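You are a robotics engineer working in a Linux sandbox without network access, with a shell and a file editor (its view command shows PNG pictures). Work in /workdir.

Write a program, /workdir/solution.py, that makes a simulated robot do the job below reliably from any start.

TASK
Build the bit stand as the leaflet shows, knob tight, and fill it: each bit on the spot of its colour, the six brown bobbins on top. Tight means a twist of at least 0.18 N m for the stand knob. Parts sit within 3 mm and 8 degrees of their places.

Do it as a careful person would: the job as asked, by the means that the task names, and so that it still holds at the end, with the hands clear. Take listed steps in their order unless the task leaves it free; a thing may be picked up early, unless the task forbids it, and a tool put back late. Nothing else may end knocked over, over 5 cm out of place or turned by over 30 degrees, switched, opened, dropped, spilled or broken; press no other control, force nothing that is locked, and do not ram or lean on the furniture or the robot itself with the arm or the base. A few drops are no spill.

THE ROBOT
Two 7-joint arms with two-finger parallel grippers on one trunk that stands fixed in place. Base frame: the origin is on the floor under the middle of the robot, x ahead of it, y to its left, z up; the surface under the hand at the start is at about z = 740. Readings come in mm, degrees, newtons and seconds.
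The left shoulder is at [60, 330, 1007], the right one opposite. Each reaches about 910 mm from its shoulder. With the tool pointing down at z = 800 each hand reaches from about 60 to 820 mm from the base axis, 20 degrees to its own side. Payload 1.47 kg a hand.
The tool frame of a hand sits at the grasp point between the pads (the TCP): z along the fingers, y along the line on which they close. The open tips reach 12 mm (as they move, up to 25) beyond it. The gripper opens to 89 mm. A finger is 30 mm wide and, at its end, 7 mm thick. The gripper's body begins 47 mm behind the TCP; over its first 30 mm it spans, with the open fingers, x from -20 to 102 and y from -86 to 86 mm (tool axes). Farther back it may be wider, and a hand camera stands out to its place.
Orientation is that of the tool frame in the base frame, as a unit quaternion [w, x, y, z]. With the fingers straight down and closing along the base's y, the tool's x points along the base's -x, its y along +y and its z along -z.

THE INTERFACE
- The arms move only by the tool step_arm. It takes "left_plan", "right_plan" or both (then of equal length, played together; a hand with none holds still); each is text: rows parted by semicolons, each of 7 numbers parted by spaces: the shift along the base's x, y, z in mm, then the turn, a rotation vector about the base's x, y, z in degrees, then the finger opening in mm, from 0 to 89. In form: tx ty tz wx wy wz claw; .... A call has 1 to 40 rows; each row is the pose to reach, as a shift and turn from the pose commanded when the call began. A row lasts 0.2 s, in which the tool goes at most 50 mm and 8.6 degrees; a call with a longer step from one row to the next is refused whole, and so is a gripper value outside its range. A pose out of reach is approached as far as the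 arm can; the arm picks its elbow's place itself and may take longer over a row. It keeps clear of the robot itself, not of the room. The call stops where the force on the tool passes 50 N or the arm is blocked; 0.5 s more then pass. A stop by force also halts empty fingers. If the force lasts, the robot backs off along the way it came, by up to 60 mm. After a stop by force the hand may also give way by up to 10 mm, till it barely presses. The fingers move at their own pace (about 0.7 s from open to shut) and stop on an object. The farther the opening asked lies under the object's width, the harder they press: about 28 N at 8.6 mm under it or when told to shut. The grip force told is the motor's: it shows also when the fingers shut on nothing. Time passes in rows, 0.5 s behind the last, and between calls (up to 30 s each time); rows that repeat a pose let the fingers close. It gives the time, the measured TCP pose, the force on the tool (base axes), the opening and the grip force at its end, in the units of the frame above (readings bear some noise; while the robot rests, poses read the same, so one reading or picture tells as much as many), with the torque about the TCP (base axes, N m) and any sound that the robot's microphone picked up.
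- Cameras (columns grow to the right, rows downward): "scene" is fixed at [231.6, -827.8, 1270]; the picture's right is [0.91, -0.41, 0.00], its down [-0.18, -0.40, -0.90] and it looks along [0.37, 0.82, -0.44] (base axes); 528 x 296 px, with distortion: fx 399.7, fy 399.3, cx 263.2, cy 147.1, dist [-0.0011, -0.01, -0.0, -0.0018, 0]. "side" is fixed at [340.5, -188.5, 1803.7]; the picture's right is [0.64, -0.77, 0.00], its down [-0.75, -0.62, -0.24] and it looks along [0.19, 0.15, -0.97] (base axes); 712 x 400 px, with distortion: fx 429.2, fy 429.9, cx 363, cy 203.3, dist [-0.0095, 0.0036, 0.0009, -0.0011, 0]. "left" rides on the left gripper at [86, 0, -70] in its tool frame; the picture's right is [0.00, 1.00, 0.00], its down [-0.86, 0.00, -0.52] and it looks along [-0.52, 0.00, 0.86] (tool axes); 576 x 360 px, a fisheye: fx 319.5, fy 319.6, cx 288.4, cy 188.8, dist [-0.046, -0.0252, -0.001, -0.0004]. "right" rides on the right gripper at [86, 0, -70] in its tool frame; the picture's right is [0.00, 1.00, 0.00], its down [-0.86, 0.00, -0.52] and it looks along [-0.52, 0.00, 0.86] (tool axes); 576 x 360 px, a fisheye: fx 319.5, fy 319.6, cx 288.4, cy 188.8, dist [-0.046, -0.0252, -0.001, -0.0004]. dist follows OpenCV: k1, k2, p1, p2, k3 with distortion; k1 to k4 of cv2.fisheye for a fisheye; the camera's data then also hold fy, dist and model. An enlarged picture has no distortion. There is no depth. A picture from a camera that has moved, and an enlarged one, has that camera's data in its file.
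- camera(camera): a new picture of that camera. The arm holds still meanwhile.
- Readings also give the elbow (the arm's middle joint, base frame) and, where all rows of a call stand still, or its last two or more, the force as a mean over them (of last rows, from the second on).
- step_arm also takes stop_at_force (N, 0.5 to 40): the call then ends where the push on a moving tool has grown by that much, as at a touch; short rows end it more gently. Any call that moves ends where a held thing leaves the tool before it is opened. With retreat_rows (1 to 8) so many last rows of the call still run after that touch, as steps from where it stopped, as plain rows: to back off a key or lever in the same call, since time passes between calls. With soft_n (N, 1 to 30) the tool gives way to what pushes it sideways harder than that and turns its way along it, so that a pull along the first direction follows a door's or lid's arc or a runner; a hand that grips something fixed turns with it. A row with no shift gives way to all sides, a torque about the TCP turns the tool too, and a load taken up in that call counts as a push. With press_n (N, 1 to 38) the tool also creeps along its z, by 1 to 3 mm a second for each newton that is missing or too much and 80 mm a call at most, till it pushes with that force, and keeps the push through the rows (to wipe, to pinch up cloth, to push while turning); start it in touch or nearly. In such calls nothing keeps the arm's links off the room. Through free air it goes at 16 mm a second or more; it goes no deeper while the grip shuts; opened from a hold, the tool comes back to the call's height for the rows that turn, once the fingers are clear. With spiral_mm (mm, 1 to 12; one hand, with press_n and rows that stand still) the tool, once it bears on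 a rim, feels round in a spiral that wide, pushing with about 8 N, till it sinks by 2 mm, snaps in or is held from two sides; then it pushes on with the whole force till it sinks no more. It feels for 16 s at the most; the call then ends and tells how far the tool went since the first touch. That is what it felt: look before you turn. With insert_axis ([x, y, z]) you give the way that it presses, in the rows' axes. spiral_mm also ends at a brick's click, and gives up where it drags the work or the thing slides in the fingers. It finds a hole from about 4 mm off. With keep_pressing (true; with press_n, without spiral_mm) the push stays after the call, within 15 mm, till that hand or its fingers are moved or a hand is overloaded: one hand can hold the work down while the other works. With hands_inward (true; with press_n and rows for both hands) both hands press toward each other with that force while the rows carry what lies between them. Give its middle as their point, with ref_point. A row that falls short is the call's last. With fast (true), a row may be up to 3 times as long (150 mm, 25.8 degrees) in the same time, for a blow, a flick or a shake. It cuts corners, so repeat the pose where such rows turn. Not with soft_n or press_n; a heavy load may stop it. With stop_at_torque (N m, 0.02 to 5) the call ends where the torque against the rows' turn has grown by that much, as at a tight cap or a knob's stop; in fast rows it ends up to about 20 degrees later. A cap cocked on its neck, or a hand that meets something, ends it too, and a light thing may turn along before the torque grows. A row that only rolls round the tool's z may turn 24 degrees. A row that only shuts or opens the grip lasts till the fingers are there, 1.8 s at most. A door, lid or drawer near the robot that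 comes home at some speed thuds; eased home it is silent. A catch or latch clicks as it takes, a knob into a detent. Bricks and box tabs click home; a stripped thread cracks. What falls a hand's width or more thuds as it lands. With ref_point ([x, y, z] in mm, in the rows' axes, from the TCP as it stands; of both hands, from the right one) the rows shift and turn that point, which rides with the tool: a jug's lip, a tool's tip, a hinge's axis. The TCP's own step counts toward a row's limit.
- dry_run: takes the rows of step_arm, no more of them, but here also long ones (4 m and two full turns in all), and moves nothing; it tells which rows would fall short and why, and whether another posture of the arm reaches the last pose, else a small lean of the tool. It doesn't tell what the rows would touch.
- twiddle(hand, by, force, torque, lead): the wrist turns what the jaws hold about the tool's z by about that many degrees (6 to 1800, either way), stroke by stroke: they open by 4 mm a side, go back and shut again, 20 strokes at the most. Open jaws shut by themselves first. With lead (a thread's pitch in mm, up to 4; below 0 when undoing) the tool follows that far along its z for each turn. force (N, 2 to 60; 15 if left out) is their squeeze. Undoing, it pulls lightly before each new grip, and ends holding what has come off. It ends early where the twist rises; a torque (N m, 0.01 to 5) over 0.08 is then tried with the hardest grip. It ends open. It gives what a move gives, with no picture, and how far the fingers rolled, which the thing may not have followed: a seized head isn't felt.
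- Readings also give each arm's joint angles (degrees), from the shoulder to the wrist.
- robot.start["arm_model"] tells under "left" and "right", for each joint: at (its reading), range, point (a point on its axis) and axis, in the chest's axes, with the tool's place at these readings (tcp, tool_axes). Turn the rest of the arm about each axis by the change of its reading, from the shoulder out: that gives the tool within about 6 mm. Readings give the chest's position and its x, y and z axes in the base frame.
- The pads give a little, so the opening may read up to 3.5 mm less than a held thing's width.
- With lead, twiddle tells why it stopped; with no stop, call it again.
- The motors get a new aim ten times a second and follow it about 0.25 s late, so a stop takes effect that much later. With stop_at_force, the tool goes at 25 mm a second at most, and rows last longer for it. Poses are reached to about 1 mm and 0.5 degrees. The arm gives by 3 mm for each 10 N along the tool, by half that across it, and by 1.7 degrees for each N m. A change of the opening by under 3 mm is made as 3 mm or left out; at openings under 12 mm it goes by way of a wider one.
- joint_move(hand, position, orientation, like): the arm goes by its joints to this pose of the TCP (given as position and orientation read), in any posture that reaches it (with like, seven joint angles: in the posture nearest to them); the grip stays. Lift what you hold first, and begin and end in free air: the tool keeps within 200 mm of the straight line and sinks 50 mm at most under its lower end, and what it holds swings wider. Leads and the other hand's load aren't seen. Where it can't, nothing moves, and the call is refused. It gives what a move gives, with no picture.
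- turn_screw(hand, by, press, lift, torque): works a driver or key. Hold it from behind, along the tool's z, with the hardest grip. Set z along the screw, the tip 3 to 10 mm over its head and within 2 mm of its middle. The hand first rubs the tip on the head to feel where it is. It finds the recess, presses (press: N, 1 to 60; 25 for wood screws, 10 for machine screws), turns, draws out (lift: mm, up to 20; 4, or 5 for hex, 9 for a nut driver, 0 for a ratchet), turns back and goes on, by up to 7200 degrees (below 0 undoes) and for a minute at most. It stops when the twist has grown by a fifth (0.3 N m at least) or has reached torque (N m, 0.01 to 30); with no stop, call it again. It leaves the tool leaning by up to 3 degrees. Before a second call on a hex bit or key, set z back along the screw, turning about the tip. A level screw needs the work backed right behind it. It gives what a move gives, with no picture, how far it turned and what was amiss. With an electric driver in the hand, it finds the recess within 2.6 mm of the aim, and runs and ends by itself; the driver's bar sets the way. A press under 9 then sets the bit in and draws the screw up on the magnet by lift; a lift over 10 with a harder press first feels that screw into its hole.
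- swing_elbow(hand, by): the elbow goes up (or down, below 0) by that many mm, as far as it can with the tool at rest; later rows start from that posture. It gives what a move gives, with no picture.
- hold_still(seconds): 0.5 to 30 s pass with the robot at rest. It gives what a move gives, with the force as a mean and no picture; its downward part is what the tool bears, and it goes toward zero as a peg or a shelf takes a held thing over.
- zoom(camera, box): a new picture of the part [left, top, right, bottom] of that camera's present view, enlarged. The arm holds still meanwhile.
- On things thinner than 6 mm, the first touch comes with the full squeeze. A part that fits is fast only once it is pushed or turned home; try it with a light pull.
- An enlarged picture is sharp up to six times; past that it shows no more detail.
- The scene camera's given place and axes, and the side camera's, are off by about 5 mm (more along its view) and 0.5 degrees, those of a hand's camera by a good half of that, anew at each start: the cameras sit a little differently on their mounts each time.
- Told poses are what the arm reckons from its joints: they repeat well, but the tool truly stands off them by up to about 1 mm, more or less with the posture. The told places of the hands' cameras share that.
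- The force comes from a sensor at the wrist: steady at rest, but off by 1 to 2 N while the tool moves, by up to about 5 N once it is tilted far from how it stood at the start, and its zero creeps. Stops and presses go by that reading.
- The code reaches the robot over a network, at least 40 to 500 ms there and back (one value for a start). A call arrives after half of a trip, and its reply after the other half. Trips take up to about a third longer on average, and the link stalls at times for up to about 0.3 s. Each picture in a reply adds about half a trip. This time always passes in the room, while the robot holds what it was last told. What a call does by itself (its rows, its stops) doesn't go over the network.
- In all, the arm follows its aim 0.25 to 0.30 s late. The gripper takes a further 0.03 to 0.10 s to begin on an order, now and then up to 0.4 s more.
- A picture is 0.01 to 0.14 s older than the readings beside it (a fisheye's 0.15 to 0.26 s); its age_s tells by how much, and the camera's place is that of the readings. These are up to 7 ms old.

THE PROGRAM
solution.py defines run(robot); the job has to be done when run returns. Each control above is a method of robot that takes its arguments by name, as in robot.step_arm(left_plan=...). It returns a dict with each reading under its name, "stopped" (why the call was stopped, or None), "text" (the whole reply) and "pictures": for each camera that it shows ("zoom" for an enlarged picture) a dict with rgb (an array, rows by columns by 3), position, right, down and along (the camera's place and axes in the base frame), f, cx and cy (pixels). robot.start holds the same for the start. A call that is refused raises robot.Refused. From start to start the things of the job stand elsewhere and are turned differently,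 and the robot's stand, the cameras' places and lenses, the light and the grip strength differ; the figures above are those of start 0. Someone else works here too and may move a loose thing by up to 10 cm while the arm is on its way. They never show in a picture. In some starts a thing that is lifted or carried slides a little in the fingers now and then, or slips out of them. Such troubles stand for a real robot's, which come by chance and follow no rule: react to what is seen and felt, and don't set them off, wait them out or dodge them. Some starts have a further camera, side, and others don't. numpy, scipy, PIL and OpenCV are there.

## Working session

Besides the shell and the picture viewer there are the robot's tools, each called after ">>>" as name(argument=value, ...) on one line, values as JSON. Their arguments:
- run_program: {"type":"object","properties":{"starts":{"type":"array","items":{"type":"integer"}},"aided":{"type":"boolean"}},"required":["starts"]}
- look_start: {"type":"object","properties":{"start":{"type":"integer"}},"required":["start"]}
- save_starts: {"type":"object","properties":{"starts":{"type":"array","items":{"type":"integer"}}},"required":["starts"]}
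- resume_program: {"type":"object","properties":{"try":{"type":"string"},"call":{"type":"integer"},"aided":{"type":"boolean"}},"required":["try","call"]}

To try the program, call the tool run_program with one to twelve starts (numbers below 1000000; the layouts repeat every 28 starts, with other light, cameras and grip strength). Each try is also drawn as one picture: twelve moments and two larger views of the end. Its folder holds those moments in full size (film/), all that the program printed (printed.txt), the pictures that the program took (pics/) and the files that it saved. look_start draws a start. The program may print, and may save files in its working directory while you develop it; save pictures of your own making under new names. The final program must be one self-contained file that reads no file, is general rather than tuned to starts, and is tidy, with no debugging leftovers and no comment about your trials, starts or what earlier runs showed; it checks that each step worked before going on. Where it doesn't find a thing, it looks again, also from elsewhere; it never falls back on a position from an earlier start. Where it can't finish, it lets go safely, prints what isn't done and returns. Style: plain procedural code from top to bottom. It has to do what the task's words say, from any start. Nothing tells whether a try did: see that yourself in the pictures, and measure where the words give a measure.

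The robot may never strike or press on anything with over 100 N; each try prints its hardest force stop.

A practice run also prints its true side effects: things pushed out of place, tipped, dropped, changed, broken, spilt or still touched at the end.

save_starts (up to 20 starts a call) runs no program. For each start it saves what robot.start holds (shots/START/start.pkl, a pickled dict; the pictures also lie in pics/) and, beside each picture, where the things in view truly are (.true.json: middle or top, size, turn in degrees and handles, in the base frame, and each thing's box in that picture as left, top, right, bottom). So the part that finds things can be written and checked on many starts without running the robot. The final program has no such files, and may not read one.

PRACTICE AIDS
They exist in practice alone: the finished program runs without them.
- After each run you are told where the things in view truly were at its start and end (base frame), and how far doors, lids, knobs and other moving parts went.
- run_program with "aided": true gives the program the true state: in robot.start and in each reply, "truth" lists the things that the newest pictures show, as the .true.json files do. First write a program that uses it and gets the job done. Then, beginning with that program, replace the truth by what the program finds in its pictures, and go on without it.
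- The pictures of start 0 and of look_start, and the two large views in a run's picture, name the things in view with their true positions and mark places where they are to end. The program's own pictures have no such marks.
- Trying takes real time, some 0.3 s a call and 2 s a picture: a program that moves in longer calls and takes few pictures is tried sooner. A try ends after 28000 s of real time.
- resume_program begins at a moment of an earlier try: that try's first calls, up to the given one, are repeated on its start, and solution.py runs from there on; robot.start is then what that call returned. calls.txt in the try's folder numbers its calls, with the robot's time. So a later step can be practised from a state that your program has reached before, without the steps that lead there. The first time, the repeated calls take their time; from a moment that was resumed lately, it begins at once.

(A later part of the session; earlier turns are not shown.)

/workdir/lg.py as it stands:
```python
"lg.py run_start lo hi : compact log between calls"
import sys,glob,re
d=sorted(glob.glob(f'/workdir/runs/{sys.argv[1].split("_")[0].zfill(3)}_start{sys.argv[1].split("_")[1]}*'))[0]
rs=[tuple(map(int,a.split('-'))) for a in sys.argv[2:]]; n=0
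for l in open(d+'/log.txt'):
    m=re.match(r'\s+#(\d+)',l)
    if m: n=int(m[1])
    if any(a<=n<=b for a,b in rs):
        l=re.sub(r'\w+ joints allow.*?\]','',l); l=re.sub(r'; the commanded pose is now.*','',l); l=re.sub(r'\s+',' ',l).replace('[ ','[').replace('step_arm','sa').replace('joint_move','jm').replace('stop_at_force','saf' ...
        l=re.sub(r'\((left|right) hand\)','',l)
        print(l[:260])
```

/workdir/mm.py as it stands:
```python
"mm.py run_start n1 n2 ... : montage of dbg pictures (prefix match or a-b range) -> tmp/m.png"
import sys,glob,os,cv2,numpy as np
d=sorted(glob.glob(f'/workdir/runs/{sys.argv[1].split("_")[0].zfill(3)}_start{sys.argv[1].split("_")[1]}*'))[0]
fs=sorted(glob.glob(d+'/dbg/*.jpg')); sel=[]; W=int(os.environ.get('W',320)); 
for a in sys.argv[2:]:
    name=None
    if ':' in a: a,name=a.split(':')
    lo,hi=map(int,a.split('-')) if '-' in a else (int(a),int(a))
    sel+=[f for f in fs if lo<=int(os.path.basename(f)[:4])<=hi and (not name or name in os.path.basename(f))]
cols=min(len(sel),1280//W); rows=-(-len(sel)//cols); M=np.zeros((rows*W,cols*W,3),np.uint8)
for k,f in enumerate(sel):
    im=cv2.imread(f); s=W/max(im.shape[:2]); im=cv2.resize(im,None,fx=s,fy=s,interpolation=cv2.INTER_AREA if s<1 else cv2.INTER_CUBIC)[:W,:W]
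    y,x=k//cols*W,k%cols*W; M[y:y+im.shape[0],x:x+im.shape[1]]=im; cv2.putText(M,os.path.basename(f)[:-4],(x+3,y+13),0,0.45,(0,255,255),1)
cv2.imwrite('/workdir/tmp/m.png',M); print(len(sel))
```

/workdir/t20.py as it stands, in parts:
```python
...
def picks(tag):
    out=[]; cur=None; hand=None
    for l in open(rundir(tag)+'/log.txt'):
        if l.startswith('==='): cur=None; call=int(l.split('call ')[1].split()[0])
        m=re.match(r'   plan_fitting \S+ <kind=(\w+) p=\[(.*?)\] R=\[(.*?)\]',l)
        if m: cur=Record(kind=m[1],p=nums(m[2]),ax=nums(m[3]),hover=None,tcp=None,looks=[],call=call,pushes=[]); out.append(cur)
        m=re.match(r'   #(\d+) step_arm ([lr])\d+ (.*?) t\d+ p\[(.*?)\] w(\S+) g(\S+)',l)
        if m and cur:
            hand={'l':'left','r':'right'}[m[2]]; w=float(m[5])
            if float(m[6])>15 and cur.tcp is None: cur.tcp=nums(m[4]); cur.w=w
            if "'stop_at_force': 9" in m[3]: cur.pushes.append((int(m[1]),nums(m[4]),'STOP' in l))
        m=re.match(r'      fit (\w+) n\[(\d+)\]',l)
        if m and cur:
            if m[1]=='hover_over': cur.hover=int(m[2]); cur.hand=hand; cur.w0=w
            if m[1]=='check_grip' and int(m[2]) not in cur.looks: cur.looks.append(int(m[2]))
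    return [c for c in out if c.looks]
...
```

>>> run_program(starts=[0,2,3,5,7,9])

```text
start 0: the program ran to its end; ended at 1190 s after 650 calls; force stops 0; side effects: none; picture: runs/017_start0/film.png
truly, at the start (base frame, mm): bit stand base middle [615.0, -40.0, 809.0], turned -90.0 degrees; barrel stone middle [554.0, 76.0, 757.0], turned 167.0 degrees; bullet stone middle [590.0, 103.0, 759.0], turned -130.0 degrees; ball stone middle [751.0, 193.0, 754.0], turned -73.0 degrees; cup stone middle [734.0, -34.0, 755.0], turned -76.0 degrees; saucer stone middle [683.0, 159.0, 760.0], turned -172.0 degrees; felt cone middle [725.0, 283.0, 756.0], turned 85.0 degrees; rubber point middle [758.0, 103.0, 755.0], turned -151.0 degrees; bristle wheel middle [624.0, 259.0, 763.0], turned -147.0 degrees; flap wheel middle [578.0, 304.0, 758.0], turned 150.0 degrees; buffing wheel middle [720.0, 142.0, 760.0], turned 78.0 degrees; turned spacer middle [534.0, -290.0, 764.0], turned -26.0 degrees; upper tier middle [493.0, -209.0, 778.0], turned 89.0 degrees; sanding bobbin middle [621.0, 104.0, 759.0], turned 147.0 degrees; sanding bobbin middle [589.0, -175.0, 755.0], turned 33.0 degrees; sanding bobbin middle [686.0, -279.0, 755.0], turned 21.0 degrees
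truly, at the end (base frame, mm): bit stand base middle [615.0, -41.0, 809.0], turned -90.0 degrees; barrel stone middle [549.0, -42.0, 792.0], turned -22.0 degrees; bullet stone middle [562.0, -80.0, 794.0], turned 8.0 degrees; ball stone middle [595.0, -103.0, 792.0], turned 55.0 degrees; cup stone middle [636.0, -103.0, 791.0], turned 171.0 degrees; saucer stone middle [668.0, -79.0, 790.0], turned 129.0 degrees; felt cone middle [681.0, -40.0, 794.0], turned 32.0 degrees; rubber point middle [668.0, -1.0, 794.0], turned -37.0 degrees; bristle wheel middle [635.0, 22.0, 790.0], turned -49.0 degrees; flap wheel middle [396.0, 228.0, 749.0], turned -90.0 degrees; buffing wheel middle [561.0, -2.0, 790.0], turned -32.0 degrees; turned spacer middle [534.0, -290.0, 764.0], turned -26.0 degrees; upper tier middle [493.0, -209.0, 778.0], turned 89.0 degrees; sanding bobbin middle [620.0, 104.0, 759.0], turned 149.0 degrees; sanding bobbin middle [587.0, -176.0, 755.0], turned 33.0 degrees; sanding bobbin middle [684.0, -280.0, 755.0], turned 21.0 degrees

start 2: the program ran to its end; ended at 896 s after 508 calls; force stops 0; side effects: none; picture: runs/017_start2/film.png
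truly, at the start (base frame, mm): bit stand base middle [620.0, -40.0, 809.0], turned -90.0 degrees; barrel stone middle [689.0, 116.0, 757.0], turned 14.0 degrees; bullet stone middle [745.0, -25.0, 755.0], turned 89.0 degrees; ball stone middle [616.0, 270.0, 758.0], turned -169.0 degrees; cup stone middle [592.0, 95.0, 774.0], turned -90.0 degrees; saucer stone middle [744.0, 98.0, 760.0], turned -87.0 degrees; felt cone middle [750.0, 202.0, 756.0], turned -152.0 degrees; rubber point middle [557.0, 168.0, 755.0], turned -72.0 degrees; bristle wheel middle [710.0, 217.0, 759.0], turned -66.0 degrees; flap wheel middle [585.0, 305.0, 758.0], turned -174.0 degrees; buffing wheel middle [718.0, 149.0, 760.0], turned -88.0 degrees; turned spacer middle [491.0, -310.0, 764.0], turned -163.0 degrees; upper tier middle [520.0, -220.0, 778.0], turned 107.0 degrees; sanding bobbin middle [684.0, -155.0, 755.0], turned -178.0 degrees; sanding bobbin middle [731.0, -163.0, 755.0], turned 168.0 degrees; sanding bobbin middle [741.0, -323.0, 755.0], turned -6.0 degrees
truly, at the end (base frame, mm): bit stand base middle [620.0, -40.0, 809.0], turned -90.0 degrees; barrel stone middle [555.0, -40.0, 792.0], turned 132.0 degrees; bullet stone middle [568.0, -79.0, 794.0], turned 97.0 degrees; ball stone middle [601.0, -103.0, 792.0], turned 60.0 degrees; cup stone middle [641.0, -103.0, 791.0], turned -77.0 degrees; saucer stone middle [789.0, -37.0, 747.0], turned -25.0 degrees; felt cone middle [750.0, 202.0, 756.0], turned -152.0 degrees; rubber point middle [558.0, 168.0, 755.0], turned -72.0 degrees; bristle wheel middle [710.0, 217.0, 759.0], turned -66.0 degrees; flap wheel middle [585.0, 305.0, 758.0], turned -174.0 degrees; buffing wheel middle [718.0, 149.0, 760.0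], turned -88.0 degrees; turned spacer middle [491.0, -310.0, 764.0], turned -163.0 degrees; upper tier middle [520.0, -220.0, 778.0], turned 107.0 degrees; sanding bobbin middle [684.0, -155.0, 755.0], turned -178.0 degrees; sanding bobbin middle [731.0, -163.0, 755.0], turned 168.0 degrees; sanding bobbin middle [742.0, -323.0, 755.0], turned -6.0 degrees

start 3: the program ran to its end; ended at 1169 s after 716 calls; force stops 0; side effects: none; picture: runs/017_start3/film.png
truly, at the start (base frame, mm): bit stand base middle [620.0, -40.0, 809.0], turned -90.0 degrees; barrel stone middle [669.0, 170.0, 761.0], turned -49.0 degrees; bullet stone middle [747.0, 56.0, 755.0], turned -58.0 degrees; ball stone middle [604.0, 286.0, 756.0], turned 115.0 degrees; cup stone middle [771.0, 157.0, 762.0], turned 86.0 degrees; saucer stone middle [586.0, 146.0, 759.0], turned 103.0 degrees; felt cone middle [680.0, 282.0, 755.0], turned -68.0 degrees; rubber point middle [603.0, 104.0, 759.0], turned -148.0 degrees; bristle wheel middle [718.0, 328.0, 759.0], turned 83.0 degrees; flap wheel middle [639.0, 321.0, 758.0], turned 159.0 degrees; buffing wheel middle [601.0, -185.0, 756.0], turned -159.0 degrees; turned spacer middle [523.0, -277.0, 764.0], turned 116.0 degrees; upper tier middle [451.0, -114.0, 776.0], turned -68.0 degrees; sanding bobbin middle [752.0, 113.0, 755.0], turned 14.0 degrees; sanding bobbin middle [760.0, -206.0, 755.0], turned 57.0 degrees; sanding bobbin middle [675.0, -309.0, 755.0], turned -33.0 degrees
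truly, at the end (base frame, mm): bit stand base middle [620.0, -40.0, 809.0], turned -90.0 degrees; barrel stone middle [554.0, -39.0, 792.0], turned 11.0 degrees; bullet stone middle [567.0, -79.0, 794.0], turned 99.0 degrees; ball stone middle [601.0, -103.0, 792.0], turned 63.0 degrees; cup stone middle [775.0, 157.0, 762.0], turned 86.0 degrees; saucer stone middle [674.0, -78.0, 790.0], turned 115.0 degrees; felt cone middle [680.0, 282.0, 755.0], turned -68.0 degrees; rubber point middle [603.0, 104.0, 759.0], turned -148.0 degrees; bristle wheel middle [718.0, 328.0, 759.0], turned 83.0 degrees; flap wheel middle [639.0, 321.0, 758.0], turned 159.0 degrees; buffing wheel middle [601.0, -185.0, 756.0], turned -159.0 degrees; turned spacer middle [523.0, -277.0, 764.0], turned 116.0 degrees; upper tier middle [451.0, -114.0, 776.0], turned -68.0 degrees; sanding bobbin middle [752.0, 113.0, 755.0], turned 14.0 degrees; sanding bobbin middle [760.0, -206.0, 755.0], turned 57.0 degrees; sanding bobbin middle [675.0, -309.0, 755.0], turned -33.0 degrees

start 5: the program ran to its end; ended at 2242 s after 1158 calls; force stops 0; side effects: none; picture: runs/017_start5/film.png
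truly, at the start (base frame, mm): bit stand base middle [620.0, 10.0, 809.0], turned -90.0 degrees; barrel stone middle [753.0, 204.0, 757.0], turned -83.0 degrees; bullet stone middle [698.0, 206.0, 755.0], turned -89.0 degrees; ball stone middle [662.0, 348.0, 754.0], turned 44.0 degrees; cup stone middle [549.0, 175.0, 754.0], turned 173.0 degrees; saucer stone middle [748.0, 50.0, 760.0], turned 165.0 degrees; felt cone middle [613.0, 363.0, 756.0], turned -97.0 degrees; rubber point middle [561.0, 213.0, 755.0], turned 14.0 degrees; bristle wheel middle [697.0, 314.0, 759.0], turned 103.0 degrees; flap wheel middle [740.0, 271.0, 758.0], turned -1.0 degrees; buffing wheel middle [609.0, 128.0, 760.0], turned 20.0 degrees; turned spacer middle [433.0, -258.0, 754.0], turned 86.0 degrees; upper tier middle [555.0, -160.0, 778.0], turned -90.0 degrees; sanding bobbin middle [765.0, -63.0, 755.0], turned 154.0 degrees; sanding bobbin middle [746.0, -213.0, 755.0], turned 68.0 degrees; sanding bobbin middle [646.0, -235.0, 759.0], turned -160.0 degrees
truly, at the end (base frame, mm): bit stand base middle [622.0, 9.0, 809.0], turned -90.0 degrees; barrel stone middle [555.0, 9.0, 792.0], turned 2.0 degrees; bullet stone middle [569.0, -31.0, 794.0], turned 1.0 degrees; ball stone middle [601.0, -54.0, 792.0], turned 17.0 degrees; cup stone middle [642.0, -54.0, 791.0], turned 4.0 degrees; saucer stone middle [675.0, -30.0, 790.0], turned 128.0 degrees; felt cone middle [687.0, 9.0, 794.0], turned 2.0 degrees; rubber point middle [675.0, 47.0, 793.0], turned -157.0 degrees; bristle wheel middle [642.0, 72.0, 791.0], turned -13.0 degrees; flap wheel middle [601.0, 72.0, 791.0], turned 7.0 degrees; buffing wheel middle [568.0, 47.0, 791.0], turned -34.0 degrees; turned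 spacer middle [622.0, 8.0, 785.0], turned -142.0 degrees; upper tier middle [622.0, 9.0, 829.0], turned -150.0 degrees; sanding bobbin middle [656.0, 8.0, 833.0], turned -168.0 degrees; sanding bobbin middle [605.0, 38.0, 833.0], turned 17.0 degrees; sanding bobbin middle [587.0, 9.0, 833.0], turned 66.0 degrees

start 7: the program ran to its end; ended at 1148 s after 605 calls; force stops 0; side effects: none; picture: runs/017_start7/film.png
truly, at the start (base frame, mm): bit stand base middle [620.0, -40.0, 809.0], turned -90.0 degrees; barrel stone middle [643.0, 56.0, 757.0], turned 86.0 degrees; bullet stone middle [685.0, 94.0, 755.0], turned -10.0 degrees; ball stone middle [728.0, 318.0, 754.0], turned -40.0 degrees; cup stone middle [573.0, -168.0, 754.0], turned 157.0 degrees; saucer stone middle [557.0, 134.0, 760.0], turned 24.0 degrees; felt cone middle [728.0, 265.0, 756.0], turned -152.0 degrees; rubber point middle [642.0, -151.0, 755.0], turned -89.0 degrees; bristle wheel middle [581.0, 311.0, 759.0], turned 75.0 degrees; flap wheel middle [678.0, 217.0, 758.0], turned 66.0 degrees; buffing wheel middle [738.0, 66.0, 760.0], turned 20.0 degrees; turned spacer middle [503.0, -315.0, 764.0], turned -54.0 degrees; upper tier middle [453.0, -218.0, 776.0], turned 119.0 degrees; sanding bobbin middle [761.0, -168.0, 755.0], turned -135.0 degrees; sanding bobbin middle [731.0, -89.0, 755.0], turned 109.0 degrees; sanding bobbin middle [778.0, -333.0, 761.0], turned -98.0 degrees
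truly, at the end (base frame, mm): bit stand base middle [620.0, -40.0, 809.0], turned -90.0 degrees; barrel stone middle [644.0, 56.0, 757.0], turned 85.0 degrees; bullet stone middle [567.0, -78.0, 794.0], turned 99.0 degrees; ball stone middle [600.0, -102.0, 792.0], turned 80.0 degrees; cup stone middle [641.0, -103.0, 791.0], turned 81.0 degrees; saucer stone middle [673.0, -79.0, 790.0], turned 162.0 degrees; felt cone middle [728.0, 265.0, 756.0], turned -152.0 degrees; rubber point middle [642.0, -151.0, 755.0], turned -89.0 degrees; bristle wheel middle [581.0, 311.0, 759.0], turned 75.0 degrees; flap wheel middle [678.0, 217.0, 758.0], turned 66.0 degrees; buffing wheel middle [738.0, 66.0, 760.0], turned 20.0 degrees; turned spacer middle [503.0, -315.0, 764.0], turned -54.0 degrees; upper tier middle [453.0, -218.0, 776.0], turned 119.0 degrees; sanding bobbin middle [761.0, -168.0, 755.0], turned -135.0 degrees; sanding bobbin middle [732.0, -89.0, 755.0], turned 109.0 degrees; sanding bobbin middle [778.0, -333.0, 761.0], turned -98.0 degrees

start 9: the program ran to its end; ended at 1849 s after 1127 calls; force stops 0; side effects: none; picture: runs/017_start9/film.png
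truly, at the start (base frame, mm): bit stand base middle [574.0, 10.0, 809.0], turned 7.0 degrees; barrel stone middle [682.0, 234.0, 757.0], turned 121.0 degrees; bullet stone middle [592.0, 231.0, 777.0], turned -90.0 degrees; ball stone middle [740.0, 282.0, 754.0], turned 19.0 degrees; cup stone middle [686.0, 188.0, 754.0], turned 172.0 degrees; saucer stone middle [622.0, 153.0, 764.0], turned 150.0 degrees; felt cone middle [646.0, 384.0, 756.0], turned -36.0 degrees; rubber point middle [765.0, 218.0, 755.0], turned -97.0 degrees; bristle wheel middle [734.0, 240.0, 759.0], turned -95.0 degrees; flap wheel middle [683.0, 359.0, 758.0], turned -126.0 degrees; buffing wheel middle [725.0, 156.0, 760.0], turned -58.0 degrees; turned spacer middle [539.0, -262.0, 764.0], turned -42.0 degrees; upper tier middle [555.0, -160.0, 778.0], turned -90.0 degrees; sanding bobbin middle [764.0, -169.0, 755.0], turned 28.0 degrees; sanding bobbin middle [757.0, -111.0, 755.0], turned 178.0 degrees; sanding bobbin middle [692.0, -308.0, 755.0], turned -75.0 degrees
truly, at the end (base frame, mm): bit stand base middle [574.0, 10.0, 809.0], turned 7.0 degrees; barrel stone middle [583.0, -55.0, 791.0], turned 134.0 degrees; bullet stone middle [620.0, -39.0, 794.0], turned 102.0 degrees; ball stone middle [639.0, -3.0, 792.0], turned 148.0 degrees; cup stone middle [634.0, 38.0, 791.0], turned -34.0 degrees; saucer stone middle [606.0, 68.0, 790.0], turned -59.0 degrees; felt cone middle [566.0, 76.0, 794.0], turned -2.0 degrees; rubber point middle [529.0, 58.0, 793.0], turned -73.0 degrees; bristle wheel middle [509.0, 23.0, 791.0], turned -36.0 degrees; flap wheel middle [514.0, -18.0, 791.0], turned 2.0 degrees; buffing wheel middle [543.0, -49.0, 791.0], turned 104.0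 degrees; turned spacer middle [574.0, 10.0, 785.0], turned 63.0 degrees; upper tier middle [575.0, 10.0, 829.0], turned 7.0 degrees; sanding bobbin middle [764.0, -170.0, 755.0], turned 28.0 degrees; sanding bobbin middle [758.0, -111.0, 755.0], turned 178.0 degrees; sanding bobbin middle [692.0, -308.0, 755.0], turned -75.0 degrees
```

```bash
cd /workdir; sed -n '16,18p;46,48p' tmp/mon.txt; cat > ov.py <<'E'
"ov.py run [starts]: one-line-per-job overview"
import sys,glob,re
for d in sorted(glob.glob(f'/workdir/runs/{sys.argv[1].zfill(3)}_start*'),key=lambda d:int(d.split('start')[1].split('_')[0])):
    if sys.argv[2:] and d.split('start')[1] not in sys.argv[2:]: continue
    o=''; tb=False; last=None
    for l in open(d+'/log.txt'):
        l=l.rstrip()
        m=re.match(r'=== (\w+).* call (\d+)',l)
        if m: o+=(f' {m[1]}' if m[1]!=last else '')+f'@{m[2]}'; last=m[1]
        elif l.startswith('Traceback'): tb=True
        elif l.startswith('END'): o+=' '+l
        elif l and not l.startswith(' ') and not l.startswith('During') and not (tb and l.startswith('main.')): o+=' ['+re.sub(r'^\w+( bit| bobbin)?: (the )?','',l)[:70]+']'
    print(d.split('/')[-1],o,'\n')
E
python ov.py 17
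```

```text
08:29:18
Mem:            3984        1226        2616          13         375        2758
1.25 0.60 0.23 3/152 4631
08:39:18
Mem:            3984        1169        2641          13         410        2815
0.52 0.50 0.34 1/150 4682
017_start0  grey@67 green@100 [a pose is out of the right arm's reach]@108@132 blue@170 [left hand did not get where it was sent]@208 orange@240 pink@275 purple@310@335 red@368@392 [right hand did not get where it was sent]@413 [right hand did not get where it was sent]@434 [joint_move was refused: it found no way there; nothing moved] yellow@447 black@479 [left hand did not get where it was sent]@520 white@528@551 red@611 [right hand did not get where it was sent]@632 [right hand did not get where it was sent] [dev.Cut: too many setbacks] END calls 645 real 1525 cpu 85 

017_start2  grey@67 [grey bit is not right in its place]@123@165 [grey bit is not right in its place]@221 [grey part is hemmed in] green@284 blue@316 orange@353@378 pink@415@439 grey@475 [grey part is hemmed in]@483 [grey part is hemmed in]@489 [grey part is hemmed in]@495 [grey part is hemmed in]@501 [grey part is hemmed in] [dev.Cut: too many setbacks] END calls 507 real 1096 cpu 104 

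017_start3  grey@67 green@105 [left hand did not get where it was sent]@123 [left hand did not get where it was sent]@142 [a pose is out of the left arm's reach] blue@151@175 orange@208@234 pink@267 green@302 [no loose green part is in sight]@388 [no loose green part is in sight]@457 [no loose green part is in sight]@552 [a pose is out of the left arm's reach]@621 [no loose green part is in sight] [dev.Cut: too many setbacks] END calls 714 real 1484 cpu 157 

017_start5  grey@67 green@100 blue@134@158 [right hand did not get where it was sent]@199 orange@207 pink@243 purple@283@307 red@340 yellow@377@401 black@437 white@473@497 spacer@529 tier@569 knob@607 [part slipped out of the fingers]@627@684 brown@747 [hand met something beside the brown part]@771@796@830@856@893@926@964@988@1024@1048 [brown bobbin does not go into its socket]@1117 END calls 1152 real 3341 cpu 107 

017_start7  grey@67@91 [right hand did not get where it was sent]@131 green@137@160 [left hand did not get where it was sent]@204 [green bit is not right in its place]@245 [green bit is not right in its place] blue@285 [blue part has turned in the fingers] [blue bit cannot be fitted as it is held]@365 [blue bit does not go into its socket]@443 orange@478@502 pink@544 [pink part is not in the fingers]@573 [pink part is not in the fingers] [dev.Cut: too many setbacks] END calls 604 real 1390 cpu 67 

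017_start9  grey@67 green@99 blue@132@156 [right hand did not get where it was sent]@195 orange@201 pink@232@256 purple@292@316 red@354@378 yellow@431 black@464 white@506 spacer@541 tier@584 knob@623@648 [no loose knob part is in sight]@716 [no loose knob part is in sight]@778 [no loose knob part is in sight]@826 [no loose knob part is in sight]@881 [no loose knob part is in sight]@949 [no loose knob part is in sight]@1022@1071 [knob is not right in its place] [dev.Cut: too many setbacks] END calls 1123 real 2481 cpu 129 
```

```bash
cd /workdir; cat > bf.py <<'E'
"bf.py run_start pattern k [max]: the k log lines before each message that matches"
import sys,subprocess
L=subprocess.run(['python','lg.py',sys.argv[1],'0-99999'],capture_output=True,text=True).stdout.split('\n')
k=int(sys.argv[3]); n=0
for i,l in enumerate(L):
    if sys.argv[2] in l and not l.startswith(' ') and not l.startswith('main.'):
        print('\n'.join(x[:200] for x in L[i-k:i+1])); print(); n+=1
        if len(sys.argv)>4 and n>=int(sys.argv[4]): break
E
python bf.py 17_0 "out of the" 3; python bf.py 17_0 "did not get" 4; python bf.py 17_0 "refused" 6
```

```text
 plan_fitting 0.4s <kind=green p=[717.37 -41.01 757.95] R=[-0.94 -0.28 0.21] score=0.68> [[right, left], None] 
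 plan_shifting 0.5s [right, <kind=green p=[-11. 0. 18.5] R=[-0.97 0. -0.26] lean=75 station=0>, [726.17 -35.57 776.83], z[0.09 -0.11 -0.99]] 
 #108 sa r3 t184 p[657.2 -16. 979.9] w24.4 g0.0 F[0.4 -0.2 0.1] M0.01 J[36 20 -7 104 -27 25 24] 
green bit: a pose is out of the right arm's reach 

 #197 sa l12 {'saf': 9, 'soft_n': 2} t362 p[578.7 -98.3 816.2] w15.1 g27.9 F[-2.2 2. 6.6] M0.0 J[44 37 -4 100 -21 22 -139] 
 sunk [-1.22 0.71 12.75] 
 #198 sa l3 t364 p[578.6 -98.2 816.3] w20.8 g0.0 F[-0.4 0.2 -0.4] M-0.02 J[44 37 -4 100 -21 22 -139] 
 #199 sa l1 t365 p[577.6 -97.4 834.7] w20.8 g0.1 F[-0.6 0.3 -0.5] M-0.01 J[43 35 -3 100 -21 24 -140] 
blue bit: the left hand did not get where it was sent 

 #402 jm l t755 p[420. 500.2 1020.5] w88.8 g0.2 F[-0.7 0. -0.6] M0.0 J[-24 -34 -6 149 18 40 -42] 
 #403 jm r t757 p[544.6 -193.4 1008.1] w25.6 g0.0 F[0.6 0.8 -0.8] M-0.06 J[28 -5 -5 122 -24 51 36] 
 #404 jm r t760 p[370. 228. 974.9] w25.6 g0.0 F[1.1 0.9 -1.2] M-0.14 J[84 26 -8 98 -66 62 114] 
 #405 sa r6 {'saf': 5} t762 p[369.1 228.8 966.8] w25.6 g0.0 F[1.2 1.2 -1.3] M-0.17 J[84 26 -8 98 -66 62 115] right hand out of reach, approached as far as the arm can: row 1 (row 1: the arm would meet
red bit: the right hand did not get where it was sent 

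 #423 jm l t795 p[420.5 499.9 1020. ] w88.8 g0.1 F[-1.1 0.6 -0.6] M-0.05 J[-24 -34 -6 149 18 40 -42] 
 #424 jm r t798 p[545.2 -195.2 1007.4] w25.2 g0.1 F[0.4 0.9 -0.8] M-0.06 J[27 -5 -4 122 -24 51 36] 
 #425 jm r t800 p[373.2 228.2 974.6] w25.2 g0.1 F[1. 0.6 -1.3] M-0.1 J[84 26 -8 98 -67 62 114] 
 #426 sa r6 {'saf': 5} t801 p[373.3 228.3 967.7] w25.2 g0.1 F[1.1 0.4 -1.6] M-0.07 J[84 26 -8 98 -68 62 115] right hand out of reach, approached as far as the arm can: row 1 (row 1: the arm would meet
red bit: the right hand did not get where it was sent 

 #509 sa l12 {'saf': 9, 'soft_n': 2} t955 p[675. 16.6 816.2] w11.5 g28.1 F[-3.6 1.7 7.8] M-0.01 J[14 57 6 60 27 68 75] 
 sunk [-0.62 0.12 12.99] 
 #510 sa l3 t957 p[675. 16.6 816.3] w16.3 g0.1 F[-0.7 0. -0.5] M0.05 J[14 57 6 60 27 68 75] 
 #511 sa l1 t958 p[674.5 16.6 834.3] w16.3 g0.1 F[-1.2 -0.4 -0.6] M0.07 J[15 56 6 59 26 69 76] 
black bit: the left hand did not get where it was sent 

 #620 jm l t1140 p[420.4 500.5 1019.5] w88.8 g0.0 F[-0.9 -0.1 -0.6] M0.01 J[-24 -34 -7 149 18 40 -42] 
 #621 jm r t1142 p[546.6 -195.1 1013.1] w24.8 g0.0 F[0.3 1.3 -0.6] M-0.07 J[29 -7 -7 124 -25 47 39] 
 #622 jm r t1145 p[368.7 226.2 974.7] w24.8 g0.1 F[0.7 1. -1.6] M-0.12 J[81 22 -7 102 -66 55 119] 
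 #623 sa r6 {'saf': 5} t1147 p[370.3 225.3 923.8] w24.8 g0.1 F[0.4 1.2 -1.3] M-0.15 J[81 26 -8 104 -70 52 126] right hand out of reach, approached as far as the arm can: row 2 (row 2: the arm would me
red bit: the right hand did not get where it was sent 

 #641 jm l t1179 p[420.1 500.6 1019.8] w88.8 g0.0 F[-1.1 0.3 -0.5] M-0.02 J[-24 -34 -6 149 18 40 -42] 
 #642 jm r t1182 p[546.3 -191.6 1014.3] w25.2 g0.0 F[0.3 1.3 -1.3] M-0.07 J[26 -6 -4 122 -22 50 34] 
 #643 jm r t1184 p[371.1 228.6 974.9] w25.2 g0.2 F[0.5 1.2 -1.3] M-0.15 J[81 25 -7 97 -62 60 110] 
 #644 sa r6 {'saf': 5} t1187 p[371.7 227.4 926.1] w25.2 g0.1 F[0.2 1.3 -1. ] M-0.17 J[81 29 -7 99 -65 57 115] right hand out of reach, approached as far as the arm can: row 2 (row 2: the arm would mee
red bit: the right hand did not get where it was sent 

 #445 jm r t836 p[543.1 -197.1 1009.9] w25.6 g0.0 F[0.4 0.9 -0.7] M-0.06 J[28 -6 -5 122 -28 52 39] 
 #446 jm REFUSED it found no way there; nothing moved 
 #446 jm r t838 p[516.4 14.1 1008.6] w25.6 g0.0 F[0.8 1. -0.5] M-0.13 J[53 9 -2 109 -51 59 80] 
 #447 jm REFUSED it found no way there; nothing moved 
 #447 jm r t840 p[460.9 125.9 1001.3] w25.6 g0.1 F[0.2 0.7 -1.1] M-0.11 J[68 17 -4 103 -62 63 100] 
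 #448 jm REFUSED it found no way there; nothing moved 
red bit: jm was refused: it found no way there; nothing moved 
```

```bash
cd /workdir; grep -h "out of reach" runs/017_*/log.txt | sed 's/{.*} t/ t/; s/ w[0-9.]* g.* J/ J/' | cut -c1-330 | head -20; python bf.py 17_3 "did not get" 3;  python bf.py 17_3 "out of the" 3; python bf.py 17_5 "did not get" 4; python bf.py 17_7 "did not get" 4; python bf.py 17_9 "did not get" 4; grep -h sunk runs/017_*/log.txt | sed 's/ *sunk//' | tr '\n' ' '
```

```text
   #405 step_arm r6  t762 p[369.1 228.8 966.8] J[ 84  26  -8  98 -66  62 115]  right hand out of reach, approached as far as the arm can: row 1 (row 1: the arm would meet the other arm; short by 21.0 mm and 0.0 degrees)
   #426 step_arm r6  t801 p[373.3 228.3 967.7] J[ 84  26  -8  98 -68  62 115]  right hand out of reach, approached as far as the arm can: row 1 (row 1: the arm would meet the other arm; short by 22.0 mm and 0.0 degrees)
   #623 step_arm r6  t1147 p[370.3 225.3 923.8] J[ 81  26  -8 104 -70  52 126]  right hand out of reach, approached as far as the arm can: row 2 (row 2: the arm would meet the other arm; short by 7.0 mm and 0.0 degrees)
   #644 step_arm r6  t1187 p[371.7 227.4 926.1] J[ 81  29  -7  99 -65  57 115]  right hand out of reach, approached as far as the arm can: row 2 (row 2: the arm would meet the other arm; short by 10.0 mm and 0.0 degrees)
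 #113 sa l3 t189 p[736.4 215.1 980.2] w24.8 g0.0 F[0.7 -0.1 0.1] M-0.01 J[2 22 6 100 26 26 -23] 
 #114 jm l t191 p[787.4 155.5 975. ] w24.8 g0.1 F[0.3 0.1 0. ] M0.01 J[15 46 -2 55 -3 61 13] 
 #115 sa l6 {'saf': 5} t199 p[790.2 154.8 806.8] w24.8 g0.0 F[0.4 -0.3 0. ] M0.02 J[15 55 -2 67 -4 40 14] STOP row 6 : touch; the commanded pose now lies on the row's line, as far along as the tool go
green bit: the left hand did not get where it was sent 

 #132 sa l3 t228 p[735.5 211.5 980.2] w24.4 g0.0 F[0.6 0. 0.2] M-0.02 J[2 22 7 101 24 25 -21] 
 #133 jm l t230 p[765.4 160.8 975.2] w24.4 g0.1 F[0.4 0.2 0. ] M0.0 J[14 52 -1 41 0 77 10] 
 #134 sa l6 {'saf': 5} t238 p[792.5 155.1 813.9] w24.4 g0.1 F[0.3 0.1 -0.3] M0.01 J[14 65 -1 44 0 61 10] STOP row 6 : touch; the commanded pose now lies on the row's line, as far along as the tool got
green bit: the left hand did not get where it was sent 

 plan_fitting 0.3s <kind=green p=[786.84 154.75 746.83] R=[0.6 -0.06 -0.8 ] score=0.59> [[left, right], None] 
 plan_shifting 0.3s [left, <kind=green p=[-11. 0. 20.] R=[0.5 0. 0.87] lean=-150 station=0>, [795.31 153.95 768.01], z[0.12 -0.01 -0.99]] 
 #151 sa l3 t267 p[738.3 215.4 980.8] w24.4 g0.0 F[0.4 0. 0.1] M0.0 J[2 22 7 100 26 26 -23] 
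green bit: a pose is out of the left arm's reach 

 plan_fitting 0.3s <kind=green p=[786.9 155. 746.8] R=[0.59 -0.05 -0.8 ] score=0.55> [[left, right], None] 
 plan_shifting 0.3s [left, <kind=green p=[-13. 0. 18.5] R=[0.5 0. 0.87] lean=-150 station=0>, [797.63 154. 766.68], z[0.12 -0.01 -0.99]] 
 #621 sa l3 t1041 p[734. 199.6 978.8] w24.4 g0.1 F[0.3 0. -0.2] M0.05 J[5 21 6 102 18 23 -16] 
green bit: a pose is out of the left arm's reach 

 #189 sa r12 {'saf': 9, 'soft_n': 2} t341 p[585.4 -44.5 816.8] w15.3 g25.0 F[-1.5 -0.6 8.2] M-0.03 J[39 29 -6 108 -35 36 -89] 
 sunk [-1.24 -0.98 13.4 ] 
 #190 sa r3 t343 p[585.3 -44.4 816.9] w20.7 g0.0 F[-0.5 0.3 0. ] M0.0 J[39 29 -6 108 -35 36 -89] 
 #191 sa r1 t344 p[583.6 -46.1 835.2] w20.7 g0.0 F[-0.2 0.1 0.3] M0.0 J[38 27 -5 108 -34 39 -92] 
blue bit: the right hand did not get where it was sent 

 #121 sa r12 {'saf': 9, 'soft_n': 2} t238 p[665.5 -91.9 812.6] w21.2 g27.7 F[-2.5 -1.9 7.8] M0.0 J[8 34 12 106 50 20 94] 
 sunk [-0.29 0.39 12.97] 
 #122 sa r3 t240 p[665.5 -91.9 812.7] w26.8 g0.0 F[0.1 -0.1 -0.3] M-0.02 J[8 34 12 106 50 20 94] 
 #123 sa r1 t241 p[665. -91. 830.5] w26.8 g0.0 F[0.1 -0.7 -0.1] M-0.01 J[9 32 11 106 48 22 97] 
grey bit: the right hand did not get where it was sent 

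 #194 sa l12 {'saf': 9, 'soft_n': 2} t381 p[626. -103.1 822. ] w18.0 g27.9 F[-3.9 -0.6 5.6] M0.09 J[47 46 -8 82 -23 37 -114] 
 sunk [-0.62 -0.06 13.13] 
 #195 sa l3 t383 p[625.9 -103.1 822.1] w23.9 g0.1 F[-1.9 -1.3 -1.2] M0.08 J[47 46 -8 82 -23 37 -114] 
 #196 sa l1 t384 p[625.8 -102.1 840.7] w23.9 g0.0 F[-1.4 -1. -0.8] M0.07 J[47 44 -7 81 -23 39 -115] 
green bit: the left hand did not get where it was sent 

 #185 sa r12 {'saf': 9, 'soft_n': 2} t336 p[634.8 -17.5 818.2] w15.2 g25.1 F[-1.7 -1.2 7. ] M0.05 J[22 37 4 96 24 36 113] 
 sunk [-1.66 -0.98 13.4 ] 
 #186 sa r3 t338 p[634.7 -17.7 818.3] w20.8 g0.0 F[-0.1 -0.5 -0.3] M0.01 J[22 37 4 96 24 36 113] 
 #187 sa r1 t339 p[632.8 -18.5 835. ] w20.8 g0.0 F[-0.1 -0.6 -0.5] M0.02 J[22 35 3 95 23 38 115] 
blue bit: the right hand did not get where it was sent 

 [ 0.29 -0.3  13.11]  [ 0.3   0.01 12.94]  [-1.22  0.71 12.75]  [ 0.37 -0.62 12.89]  [-0.48  0.76 12.23]  [-0.91 -0.34 12.85]  [-0.64  0.38 12.73]  [-0.62  0.12 12.99]  [-1.26 -0.16  2.37]  [-0.17  0.37  2.46]  [-1.77  1.88 -0.39]  [-0.73 -1.02 -0.26]  [-1.07  1.59 13.  ]  [-0.4   0.71  1.86]  [0.51 1.69 1.16]  [-1.95 -1.74 12.16]  [-0.21  0.88  2.87]  [-0.72  1.15  1.11]  [-2.42 -1.92 12.3 ]  [-1.13  0.07 13.72]  [-0.29  0.38 12.96]  [-0.42  0.1  12.85]  [-0.32 -0.78 13.16]  [-1.13 -0.09  1.67]  [-0.23 -0.06 12.96]  [-1.69  1.06 13.51]  [-0.02  0.55 13.66]  [ 0.28 -0.35 12.68]  [-0.18  0.73 13.29]  [-1.28  0.33 12.72]  [-1.24 -0.98 13.4 ]  [-0.44 -0.63 13.16]  [-0.59  0.29 -0.16]  [ 0.4  -1.07 12.86]  [-0.52 -0.51 13.28]  [ 0.17 -0.2  12.98]  [-0.2  -1.05 12.57]  [-0.62  0.53  2.07]  [-0.36 -0.23 13.11]  [-0.58  0.26 12.78]  [-0.11 -0.91 13.78]  [-0.3 -0.4 13. ]  [-0.43 -0.82 13.67]  [-0.6  -0.62 13.12]  [ 0.33 -0.15 13.01]  [-0.56  0.53 13.23]  [-0.29  0.39 12.97]  [-0.62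 -0.06 13.13]  [-3.13  1.47  0.04]  [-2.21  1.37  0.09]  [-2.78  3.35  0.93]  [-1.46 -0.05 15.11]  [ 0.78  0.35 16.65]  [-2.07  1.04 15.61]  [ 0.61 -0.47 15.15]  [-1.2  -0.07 13.16]  [-2.15  0.98 -0.5 ]  [-0.37  0.34 11.4 ]  [-0.64 -0.18 12.68]  [-0.37 -0.54 12.99]  [-1.66 -0.98 13.4 ]  [ 0.12  0.43 12.95]  [-1.64 -1.5  12.14]  [-1.    0.55  2.93]  [ 0.4  -0.45 12.93]  [ 0.22 -0.41  2.11]  [ 0.16 -0.55  1.95]  [-1.02  1.7  -0.02]  [ 0.3  -1.42 13.01]  [-0.3  -0.65 12.81]  [-1.21 -0.18  2.  ]  [-0.92 -0.34 13.02]  [-0.34 -0.68 13.16] 
```

```bash
cd /workdir; python lg.py 17_2 67-225 | grep -v 'jm\|sight_stand\|w[0-9.]* g0.[0-9] \|fit check' | cut -c1-150 | head -75; W=256 python mm.py 17_2 84-124
```

```text
 stock 3.0s brown82@718,118,756/-0.0 pink80@686,130,759/-0.3 purple74@702,148,760/-0.0 grey64@729,97,760/-0.0 
 plan_fitting 0.4s <kind=grey p=[728.58 96.75 760.22] R=[-1. -0.06 -0. ] score=0.64> [[left, right], [left, <kind=grey p=[-13. 0. 14.] R=[-0.57 0. -0.
 fit hover_over n[78] d[-0.28 0.31 0. ] t[-0.02 0.31 -0.06] s0.53 
 fit hover_over n[78] d[0.02 -0.01 0. ] t[0.01 -0.09 0.05] s0.53 
 #81 sa l3 t139 p[724.3 94.3 778.4] w21.6 g27.6 F[-0.1 0.5 0.4] M-0.04 J[34 47 -15 93 -106 20 128] 
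 #82 sa l2 t140 p[724.7 94. 828.8] w21.6 g27.8 F[-0.5 0.1 0.1] M-0.02 J[34 41 -15 96 -100 20 118] 
 grip <kind=grey p=[-12.59 -0.1 13.7 ] R=[-0.57 -0.01 -0.82] lean=35 station=0.00 hand=left> 
 #85 sa l6 t144 p[724.2 94. 975.2] w21.6 g28.1 F[0. 0. -0.3] M-0.01 J[31 25 -10 100 -76 23 87] 
 #88 sa l6 {'saf': 5} t154 p[658.6 -90. 865.3] w21.6 g28.2 F[0.1 0.4 0.2] M-0.02 J[47 61 -5 46 -32 72 -85] 
 grip <kind=grey p=[-12.64 -0.03 13.65] R=[-0.57 -0.01 -0.82] lean=35 station=0.00 hand=left> 
 #91 sa l1 {'saf': 4} t158 p[660.1 -90.4 827.3] w21.6 g28.0 F[-0.1 0.2 0.1] M-0.03 J[47 64 -5 47 -32 68 -83] 
 grip <kind=grey p=[-12.62 0.05 13.67] R=[-0.57 -0.01 -0.82] lean=35 station=0.00 hand=left> 
 fit insert_bit n[93] d[-0.01 0.13 0.18] t[0. 0. 0.] s0.76 
 #94 sa l1 t161 p[660.4 -89.4 826.5] w21.6 g28.0 F[0. 0.4 -0.1] M-0.02 J[47 64 -5 48 -32 68 -83] 
 #95 sa l12 {'saf': 9, 'soft_n': 2} t163 p[660.4 -90.5 820.2] w21.6 g28.1 F[0.2 0.4 0. ] M-0.02 J[47 65 -6 47 -32 68 -82] STOP row 9 : touch; the comm
 sunk [-0.4 0.71 1.86] 
 #96 sa l1 t164 p[660.4 -90.6 826.9] w21.6 g28.0 F[-0.1 0.4 -0.1] M-0.03 J[47 64 -6 47 -32 68 -82] 
 grip <kind=grey p=[-12.45 0.03 13.86] R=[-0.62 -0.02 -0.78] lean=35 station=0.00 hand=left> 
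 fit insert_bit n[98] d[0.16 -0.19 -0.01] t[0. 0. 0.] s0.77 
 #99 sa l1 t166 p[660. -89.9 825.8] w21.6 g28.4 F[0. 0.2 0.2] M-0.02 J[49 64 -8 50 -35 67 -79] 
 grip <kind=grey p=[-12.53 -0.01 13.78] R=[-0.61 -0.02 -0.79] lean=35 station=0.00 hand=left> 
 fit insert_bit n[101] d[-0.06 0.14 0.12] t[0. 0. 0.] s0.77 
 #102 sa l1 t169 p[660.2 -89.9 824.7] w21.6 g28.1 F[-0.1 0.3 -0.1] M-0.03 J[49 64 -8 50 -35 67 -79] 
 #103 sa l12 {'saf': 9, 'soft_n': 2} t171 p[659.1 -92. 819.9] w21.6 g27.6 F[-2.4 0.6 1.4] M0.0 J[49 65 -8 49 -35 67 -79] STOP row 8 : touch; the comma
 sunk [0.51 1.69 1.16] 
 #104 sa l1 t172 p[660.3 -91.8 826.1] w21.6 g27.3 F[0.1 0.1 -0.3] M0.0 J[49 64 -8 49 -35 67 -79] 
 grip <kind=grey p=[-9.9 -0.04 10.8 ] R=[-0.58 -0.02 -0.81] lean=35 station=0.00 hand=left> 
 fit insert_bit n[106] d[0.03 -0.01 0.04] t[0. 0. 0.] s0.77 
 #107 sa l1 t174 p[664.7 -85.8 825.4] w21.6 g28.0 F[-0.4 0.1 0.5] M-0.04 J[47 63 -6 49 -33 66 -82] 
 grip <kind=grey p=[-9.71 -0.02 11.03] R=[-0.61 -0.02 -0.79] lean=35 station=0.00 hand=left> 
 fit insert_bit n[109] d[0.06 -0.01 0.09] t[0. 0. 0.] s0.78 
 #110 sa l1 t177 p[665. -85.6 825.6] w21.6 g27.8 F[-0.4 -0.1 -0.4] M-0.03 J[48 64 -7 50 -34 66 -80] 
 #111 sa l12 {'saf': 9, 'soft_n': 2} t180 p[664.8 -85.8 808.8] w21.6 g27.9 F[-0.7 0.6 1.3] M-0.02 J[48 65 -7 49 -35 66 -79] STOP row 12 : touch; the c
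 sunk [-1.95 -1.74 12.16] 
 seat grey None 
grey bit: the grey bit is not right in its place 
 fit find_base n[120, 123] d[0.43 0.46 0. ] t[0. 0. 0.09] s0.77 
 fit find_base n[120, 123] d[0. 0. 0.] t[0. 0. 0.] s0.77 
=== grey bit call 123 t198 real 228 cpu 23 
 seat grey None 
 stock 4.8s orange77@754,-26,756/-0.0 brown74@734,-150,756/-0.0 brown68@683,-140,756/0.0 grey57@724,-163,761/0.2 grey56@655,-93,776/-1.0 
 stock 2.3s brown75@733,-150,756/-0.0 brown74@683,-141,756/0.0 
 stock 2.7s brown67@683,-141,756/-0.0 grey58@655,-94,776/-1.0 
 plan_fitting 0.3s <kind=grey p=[654.84 -93.6 776.16] R=[-0.02 0.05 -1. ] score=0.58> [[left, right], None] 
 plan_shifting 0.6s [left, <kind=grey p=[-13. 0. 20.] R=[-0.87 0. 0.5 ] lean=120 station=0>, [645.38 -99.02 797.37], z[0.78 0.37 -0.5 ]] 
 fit hover_over n[153] d[0.1 0.07 0. ] t[0.14 -5.42 -0.29] s0.71 
 fit hover_over n[153] d[0. -0. 0.] t[-0.09 -0.21 -0.02] s0.71 
 #156 sa l3 t260 p[643.5 -99.1 795.8] w21.6 g28.3 F[-0.6 0.2 0.4] M-0.04 J[62 62 -18 72 -65 55 122] 
 #157 sa l2 t261 p[643.9 -99.3 845.2] w21.6 g27.7 F[-0.4 0.4 -0.2] M-0.08 J[62 56 -18 74 -65 56 119] 
 grip <kind=grey p=[-15.33 -0.12 22.47] R=[-0.92 0.01 0.4 ] lean=120 station=0 hand=left> 
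 #160 sa l6 t265 p[643.8 -98.8 974.9] w21.6 g27.5 F[-0.3 0.2 0.2] M-0.05 J[63 44 -18 75 -62 60 107] 
 #162 sa l6 {'saf': 5} t277 p[372. -118.6 784.2] w21.6 g28.0 F[-0.1 0.6 0.1] M-0.03 J[63 37 -1 96 -22 61 -45] 
 #163 sa l9 {'saf': 2} t280 p[372.1 -118.6 768.9] w21.6 g28.0 F[-0.4 0.4 0.3] M-0.04 J[63 39 -1 96 -22 60 -44] STOP row 9 : touch; the commanded pose 
=== grey bit call 165 t284 real 300 cpu 35 
 stock 1.4s grey59@383,-101,751/0.0 
 plan_fitting 0.6s <kind=grey p=[383.01 -101.32 751.18] R=[0.51 0.86 0. ] score=0.59> [[left, right], [left, <kind=grey p=[-6. 0. 18.5] R=[-0.57 0. -0
 fit hover_over n[180] d[0.97 0.7 0. ] t[-0.05 0.03 -0.01] s0.65 
 fit hover_over n[180] d[-0. -0. 0.] t[-0.04 0.02 0.03] s0.65 
 #183 sa l3 t323 p[390.6 -90.1 766.7] w21.2 g27.8 F[-0.4 0. 0.3] M0.05 J[28 36 6 114 70 56 -143] 
 #184 sa l2 t324 p[389.3 -90.1 815.9] w21.2 g27.4 F[-0.3 0.1 -0.4] M0.03 J[28 29 6 116 68 58 -138] 
 grip <kind=grey p=[-5.66 0.05 19.03] R=[-0.58 0.01 -0.81] lean=35 station=0.00 hand=left> 
 #187 sa l6 t327 p[389.9 -90. 974.6] w21.2 g27.9 F[-0.4 0.1 -0.5] M0.04 J[26 11 6 115 60 68 -119] 
 #190 sa l6 {'saf': 5} t336 p[660.9 -88.4 873. ] w21.2 g28.0 F[-0.1 -0.1 0.3] M-0.01 J[48 61 -8 47 -30 71 -87] 
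 grip <kind=grey p=[-5.59 0.31 19.1 ] R=[-0.58 0.01 -0.82] lean=35 station=0.00 hand=left> 
 #193 sa l1 {'saf': 4} t340 p[661.9 -88. 835.7] w21.2 g28.1 F[-0.2 0.1 0. ] M-0.02 J[48 63 -8 48 -31 68 -85] 
 grip <kind=grey p=[-5.61 0.02 19.08] R=[-0.58 0.01 -0.82] lean=35 station=0.00 hand=left> 
 fit insert_bit n[195] d[-0.05 0.16 0.13] t[0. 0. 0.] s0.78 
 #196 sa l12 {'saf': 9, 'soft_n': 2} t344 p[661.8 -89. 827.7] w21.2 g28.4 F[-0.4 -0.1 0.1] M-0.01 J[48 64 -8 48 -31 67 -84] STOP row 9 : touch; the co
 sunk [-0.21 0.88 2.87] 
 #197 sa l1 t344 p[661.7 -88.7 835.5] w21.2 g27.6 F[-0.2 0. -0.3] M-0.02 J[48 63 -8 48 -31 68 -85] 
 grip <kind=grey p=[-5.67 0.06 19.02] R=[-0.59 0. -0.81] lean=35 station=0.00 hand=left> 
 fit insert_bit n[199] d[0.04 0.01 0.07] t[0. 0. 0.] s0.78 
 #200 sa l1 t347 p[662.3 -88. 835.2] w21.2 g28.2 F[0. 0.3 0.3] M-0.03 J[48 63 -8 49 -31 68 -85] 
 #201 sa l12 {'saf': 9, 'soft_n': 2} t349 p[662.6 -89. 829.4] w21.2 g27.9 F[-0.2 -0.2 1.3] M-0.02 J[48 64 -8 49 -31 67 -84] STOP row 9 : touch; the co
 sunk [-0.72 1.15 1.11] 
10
```

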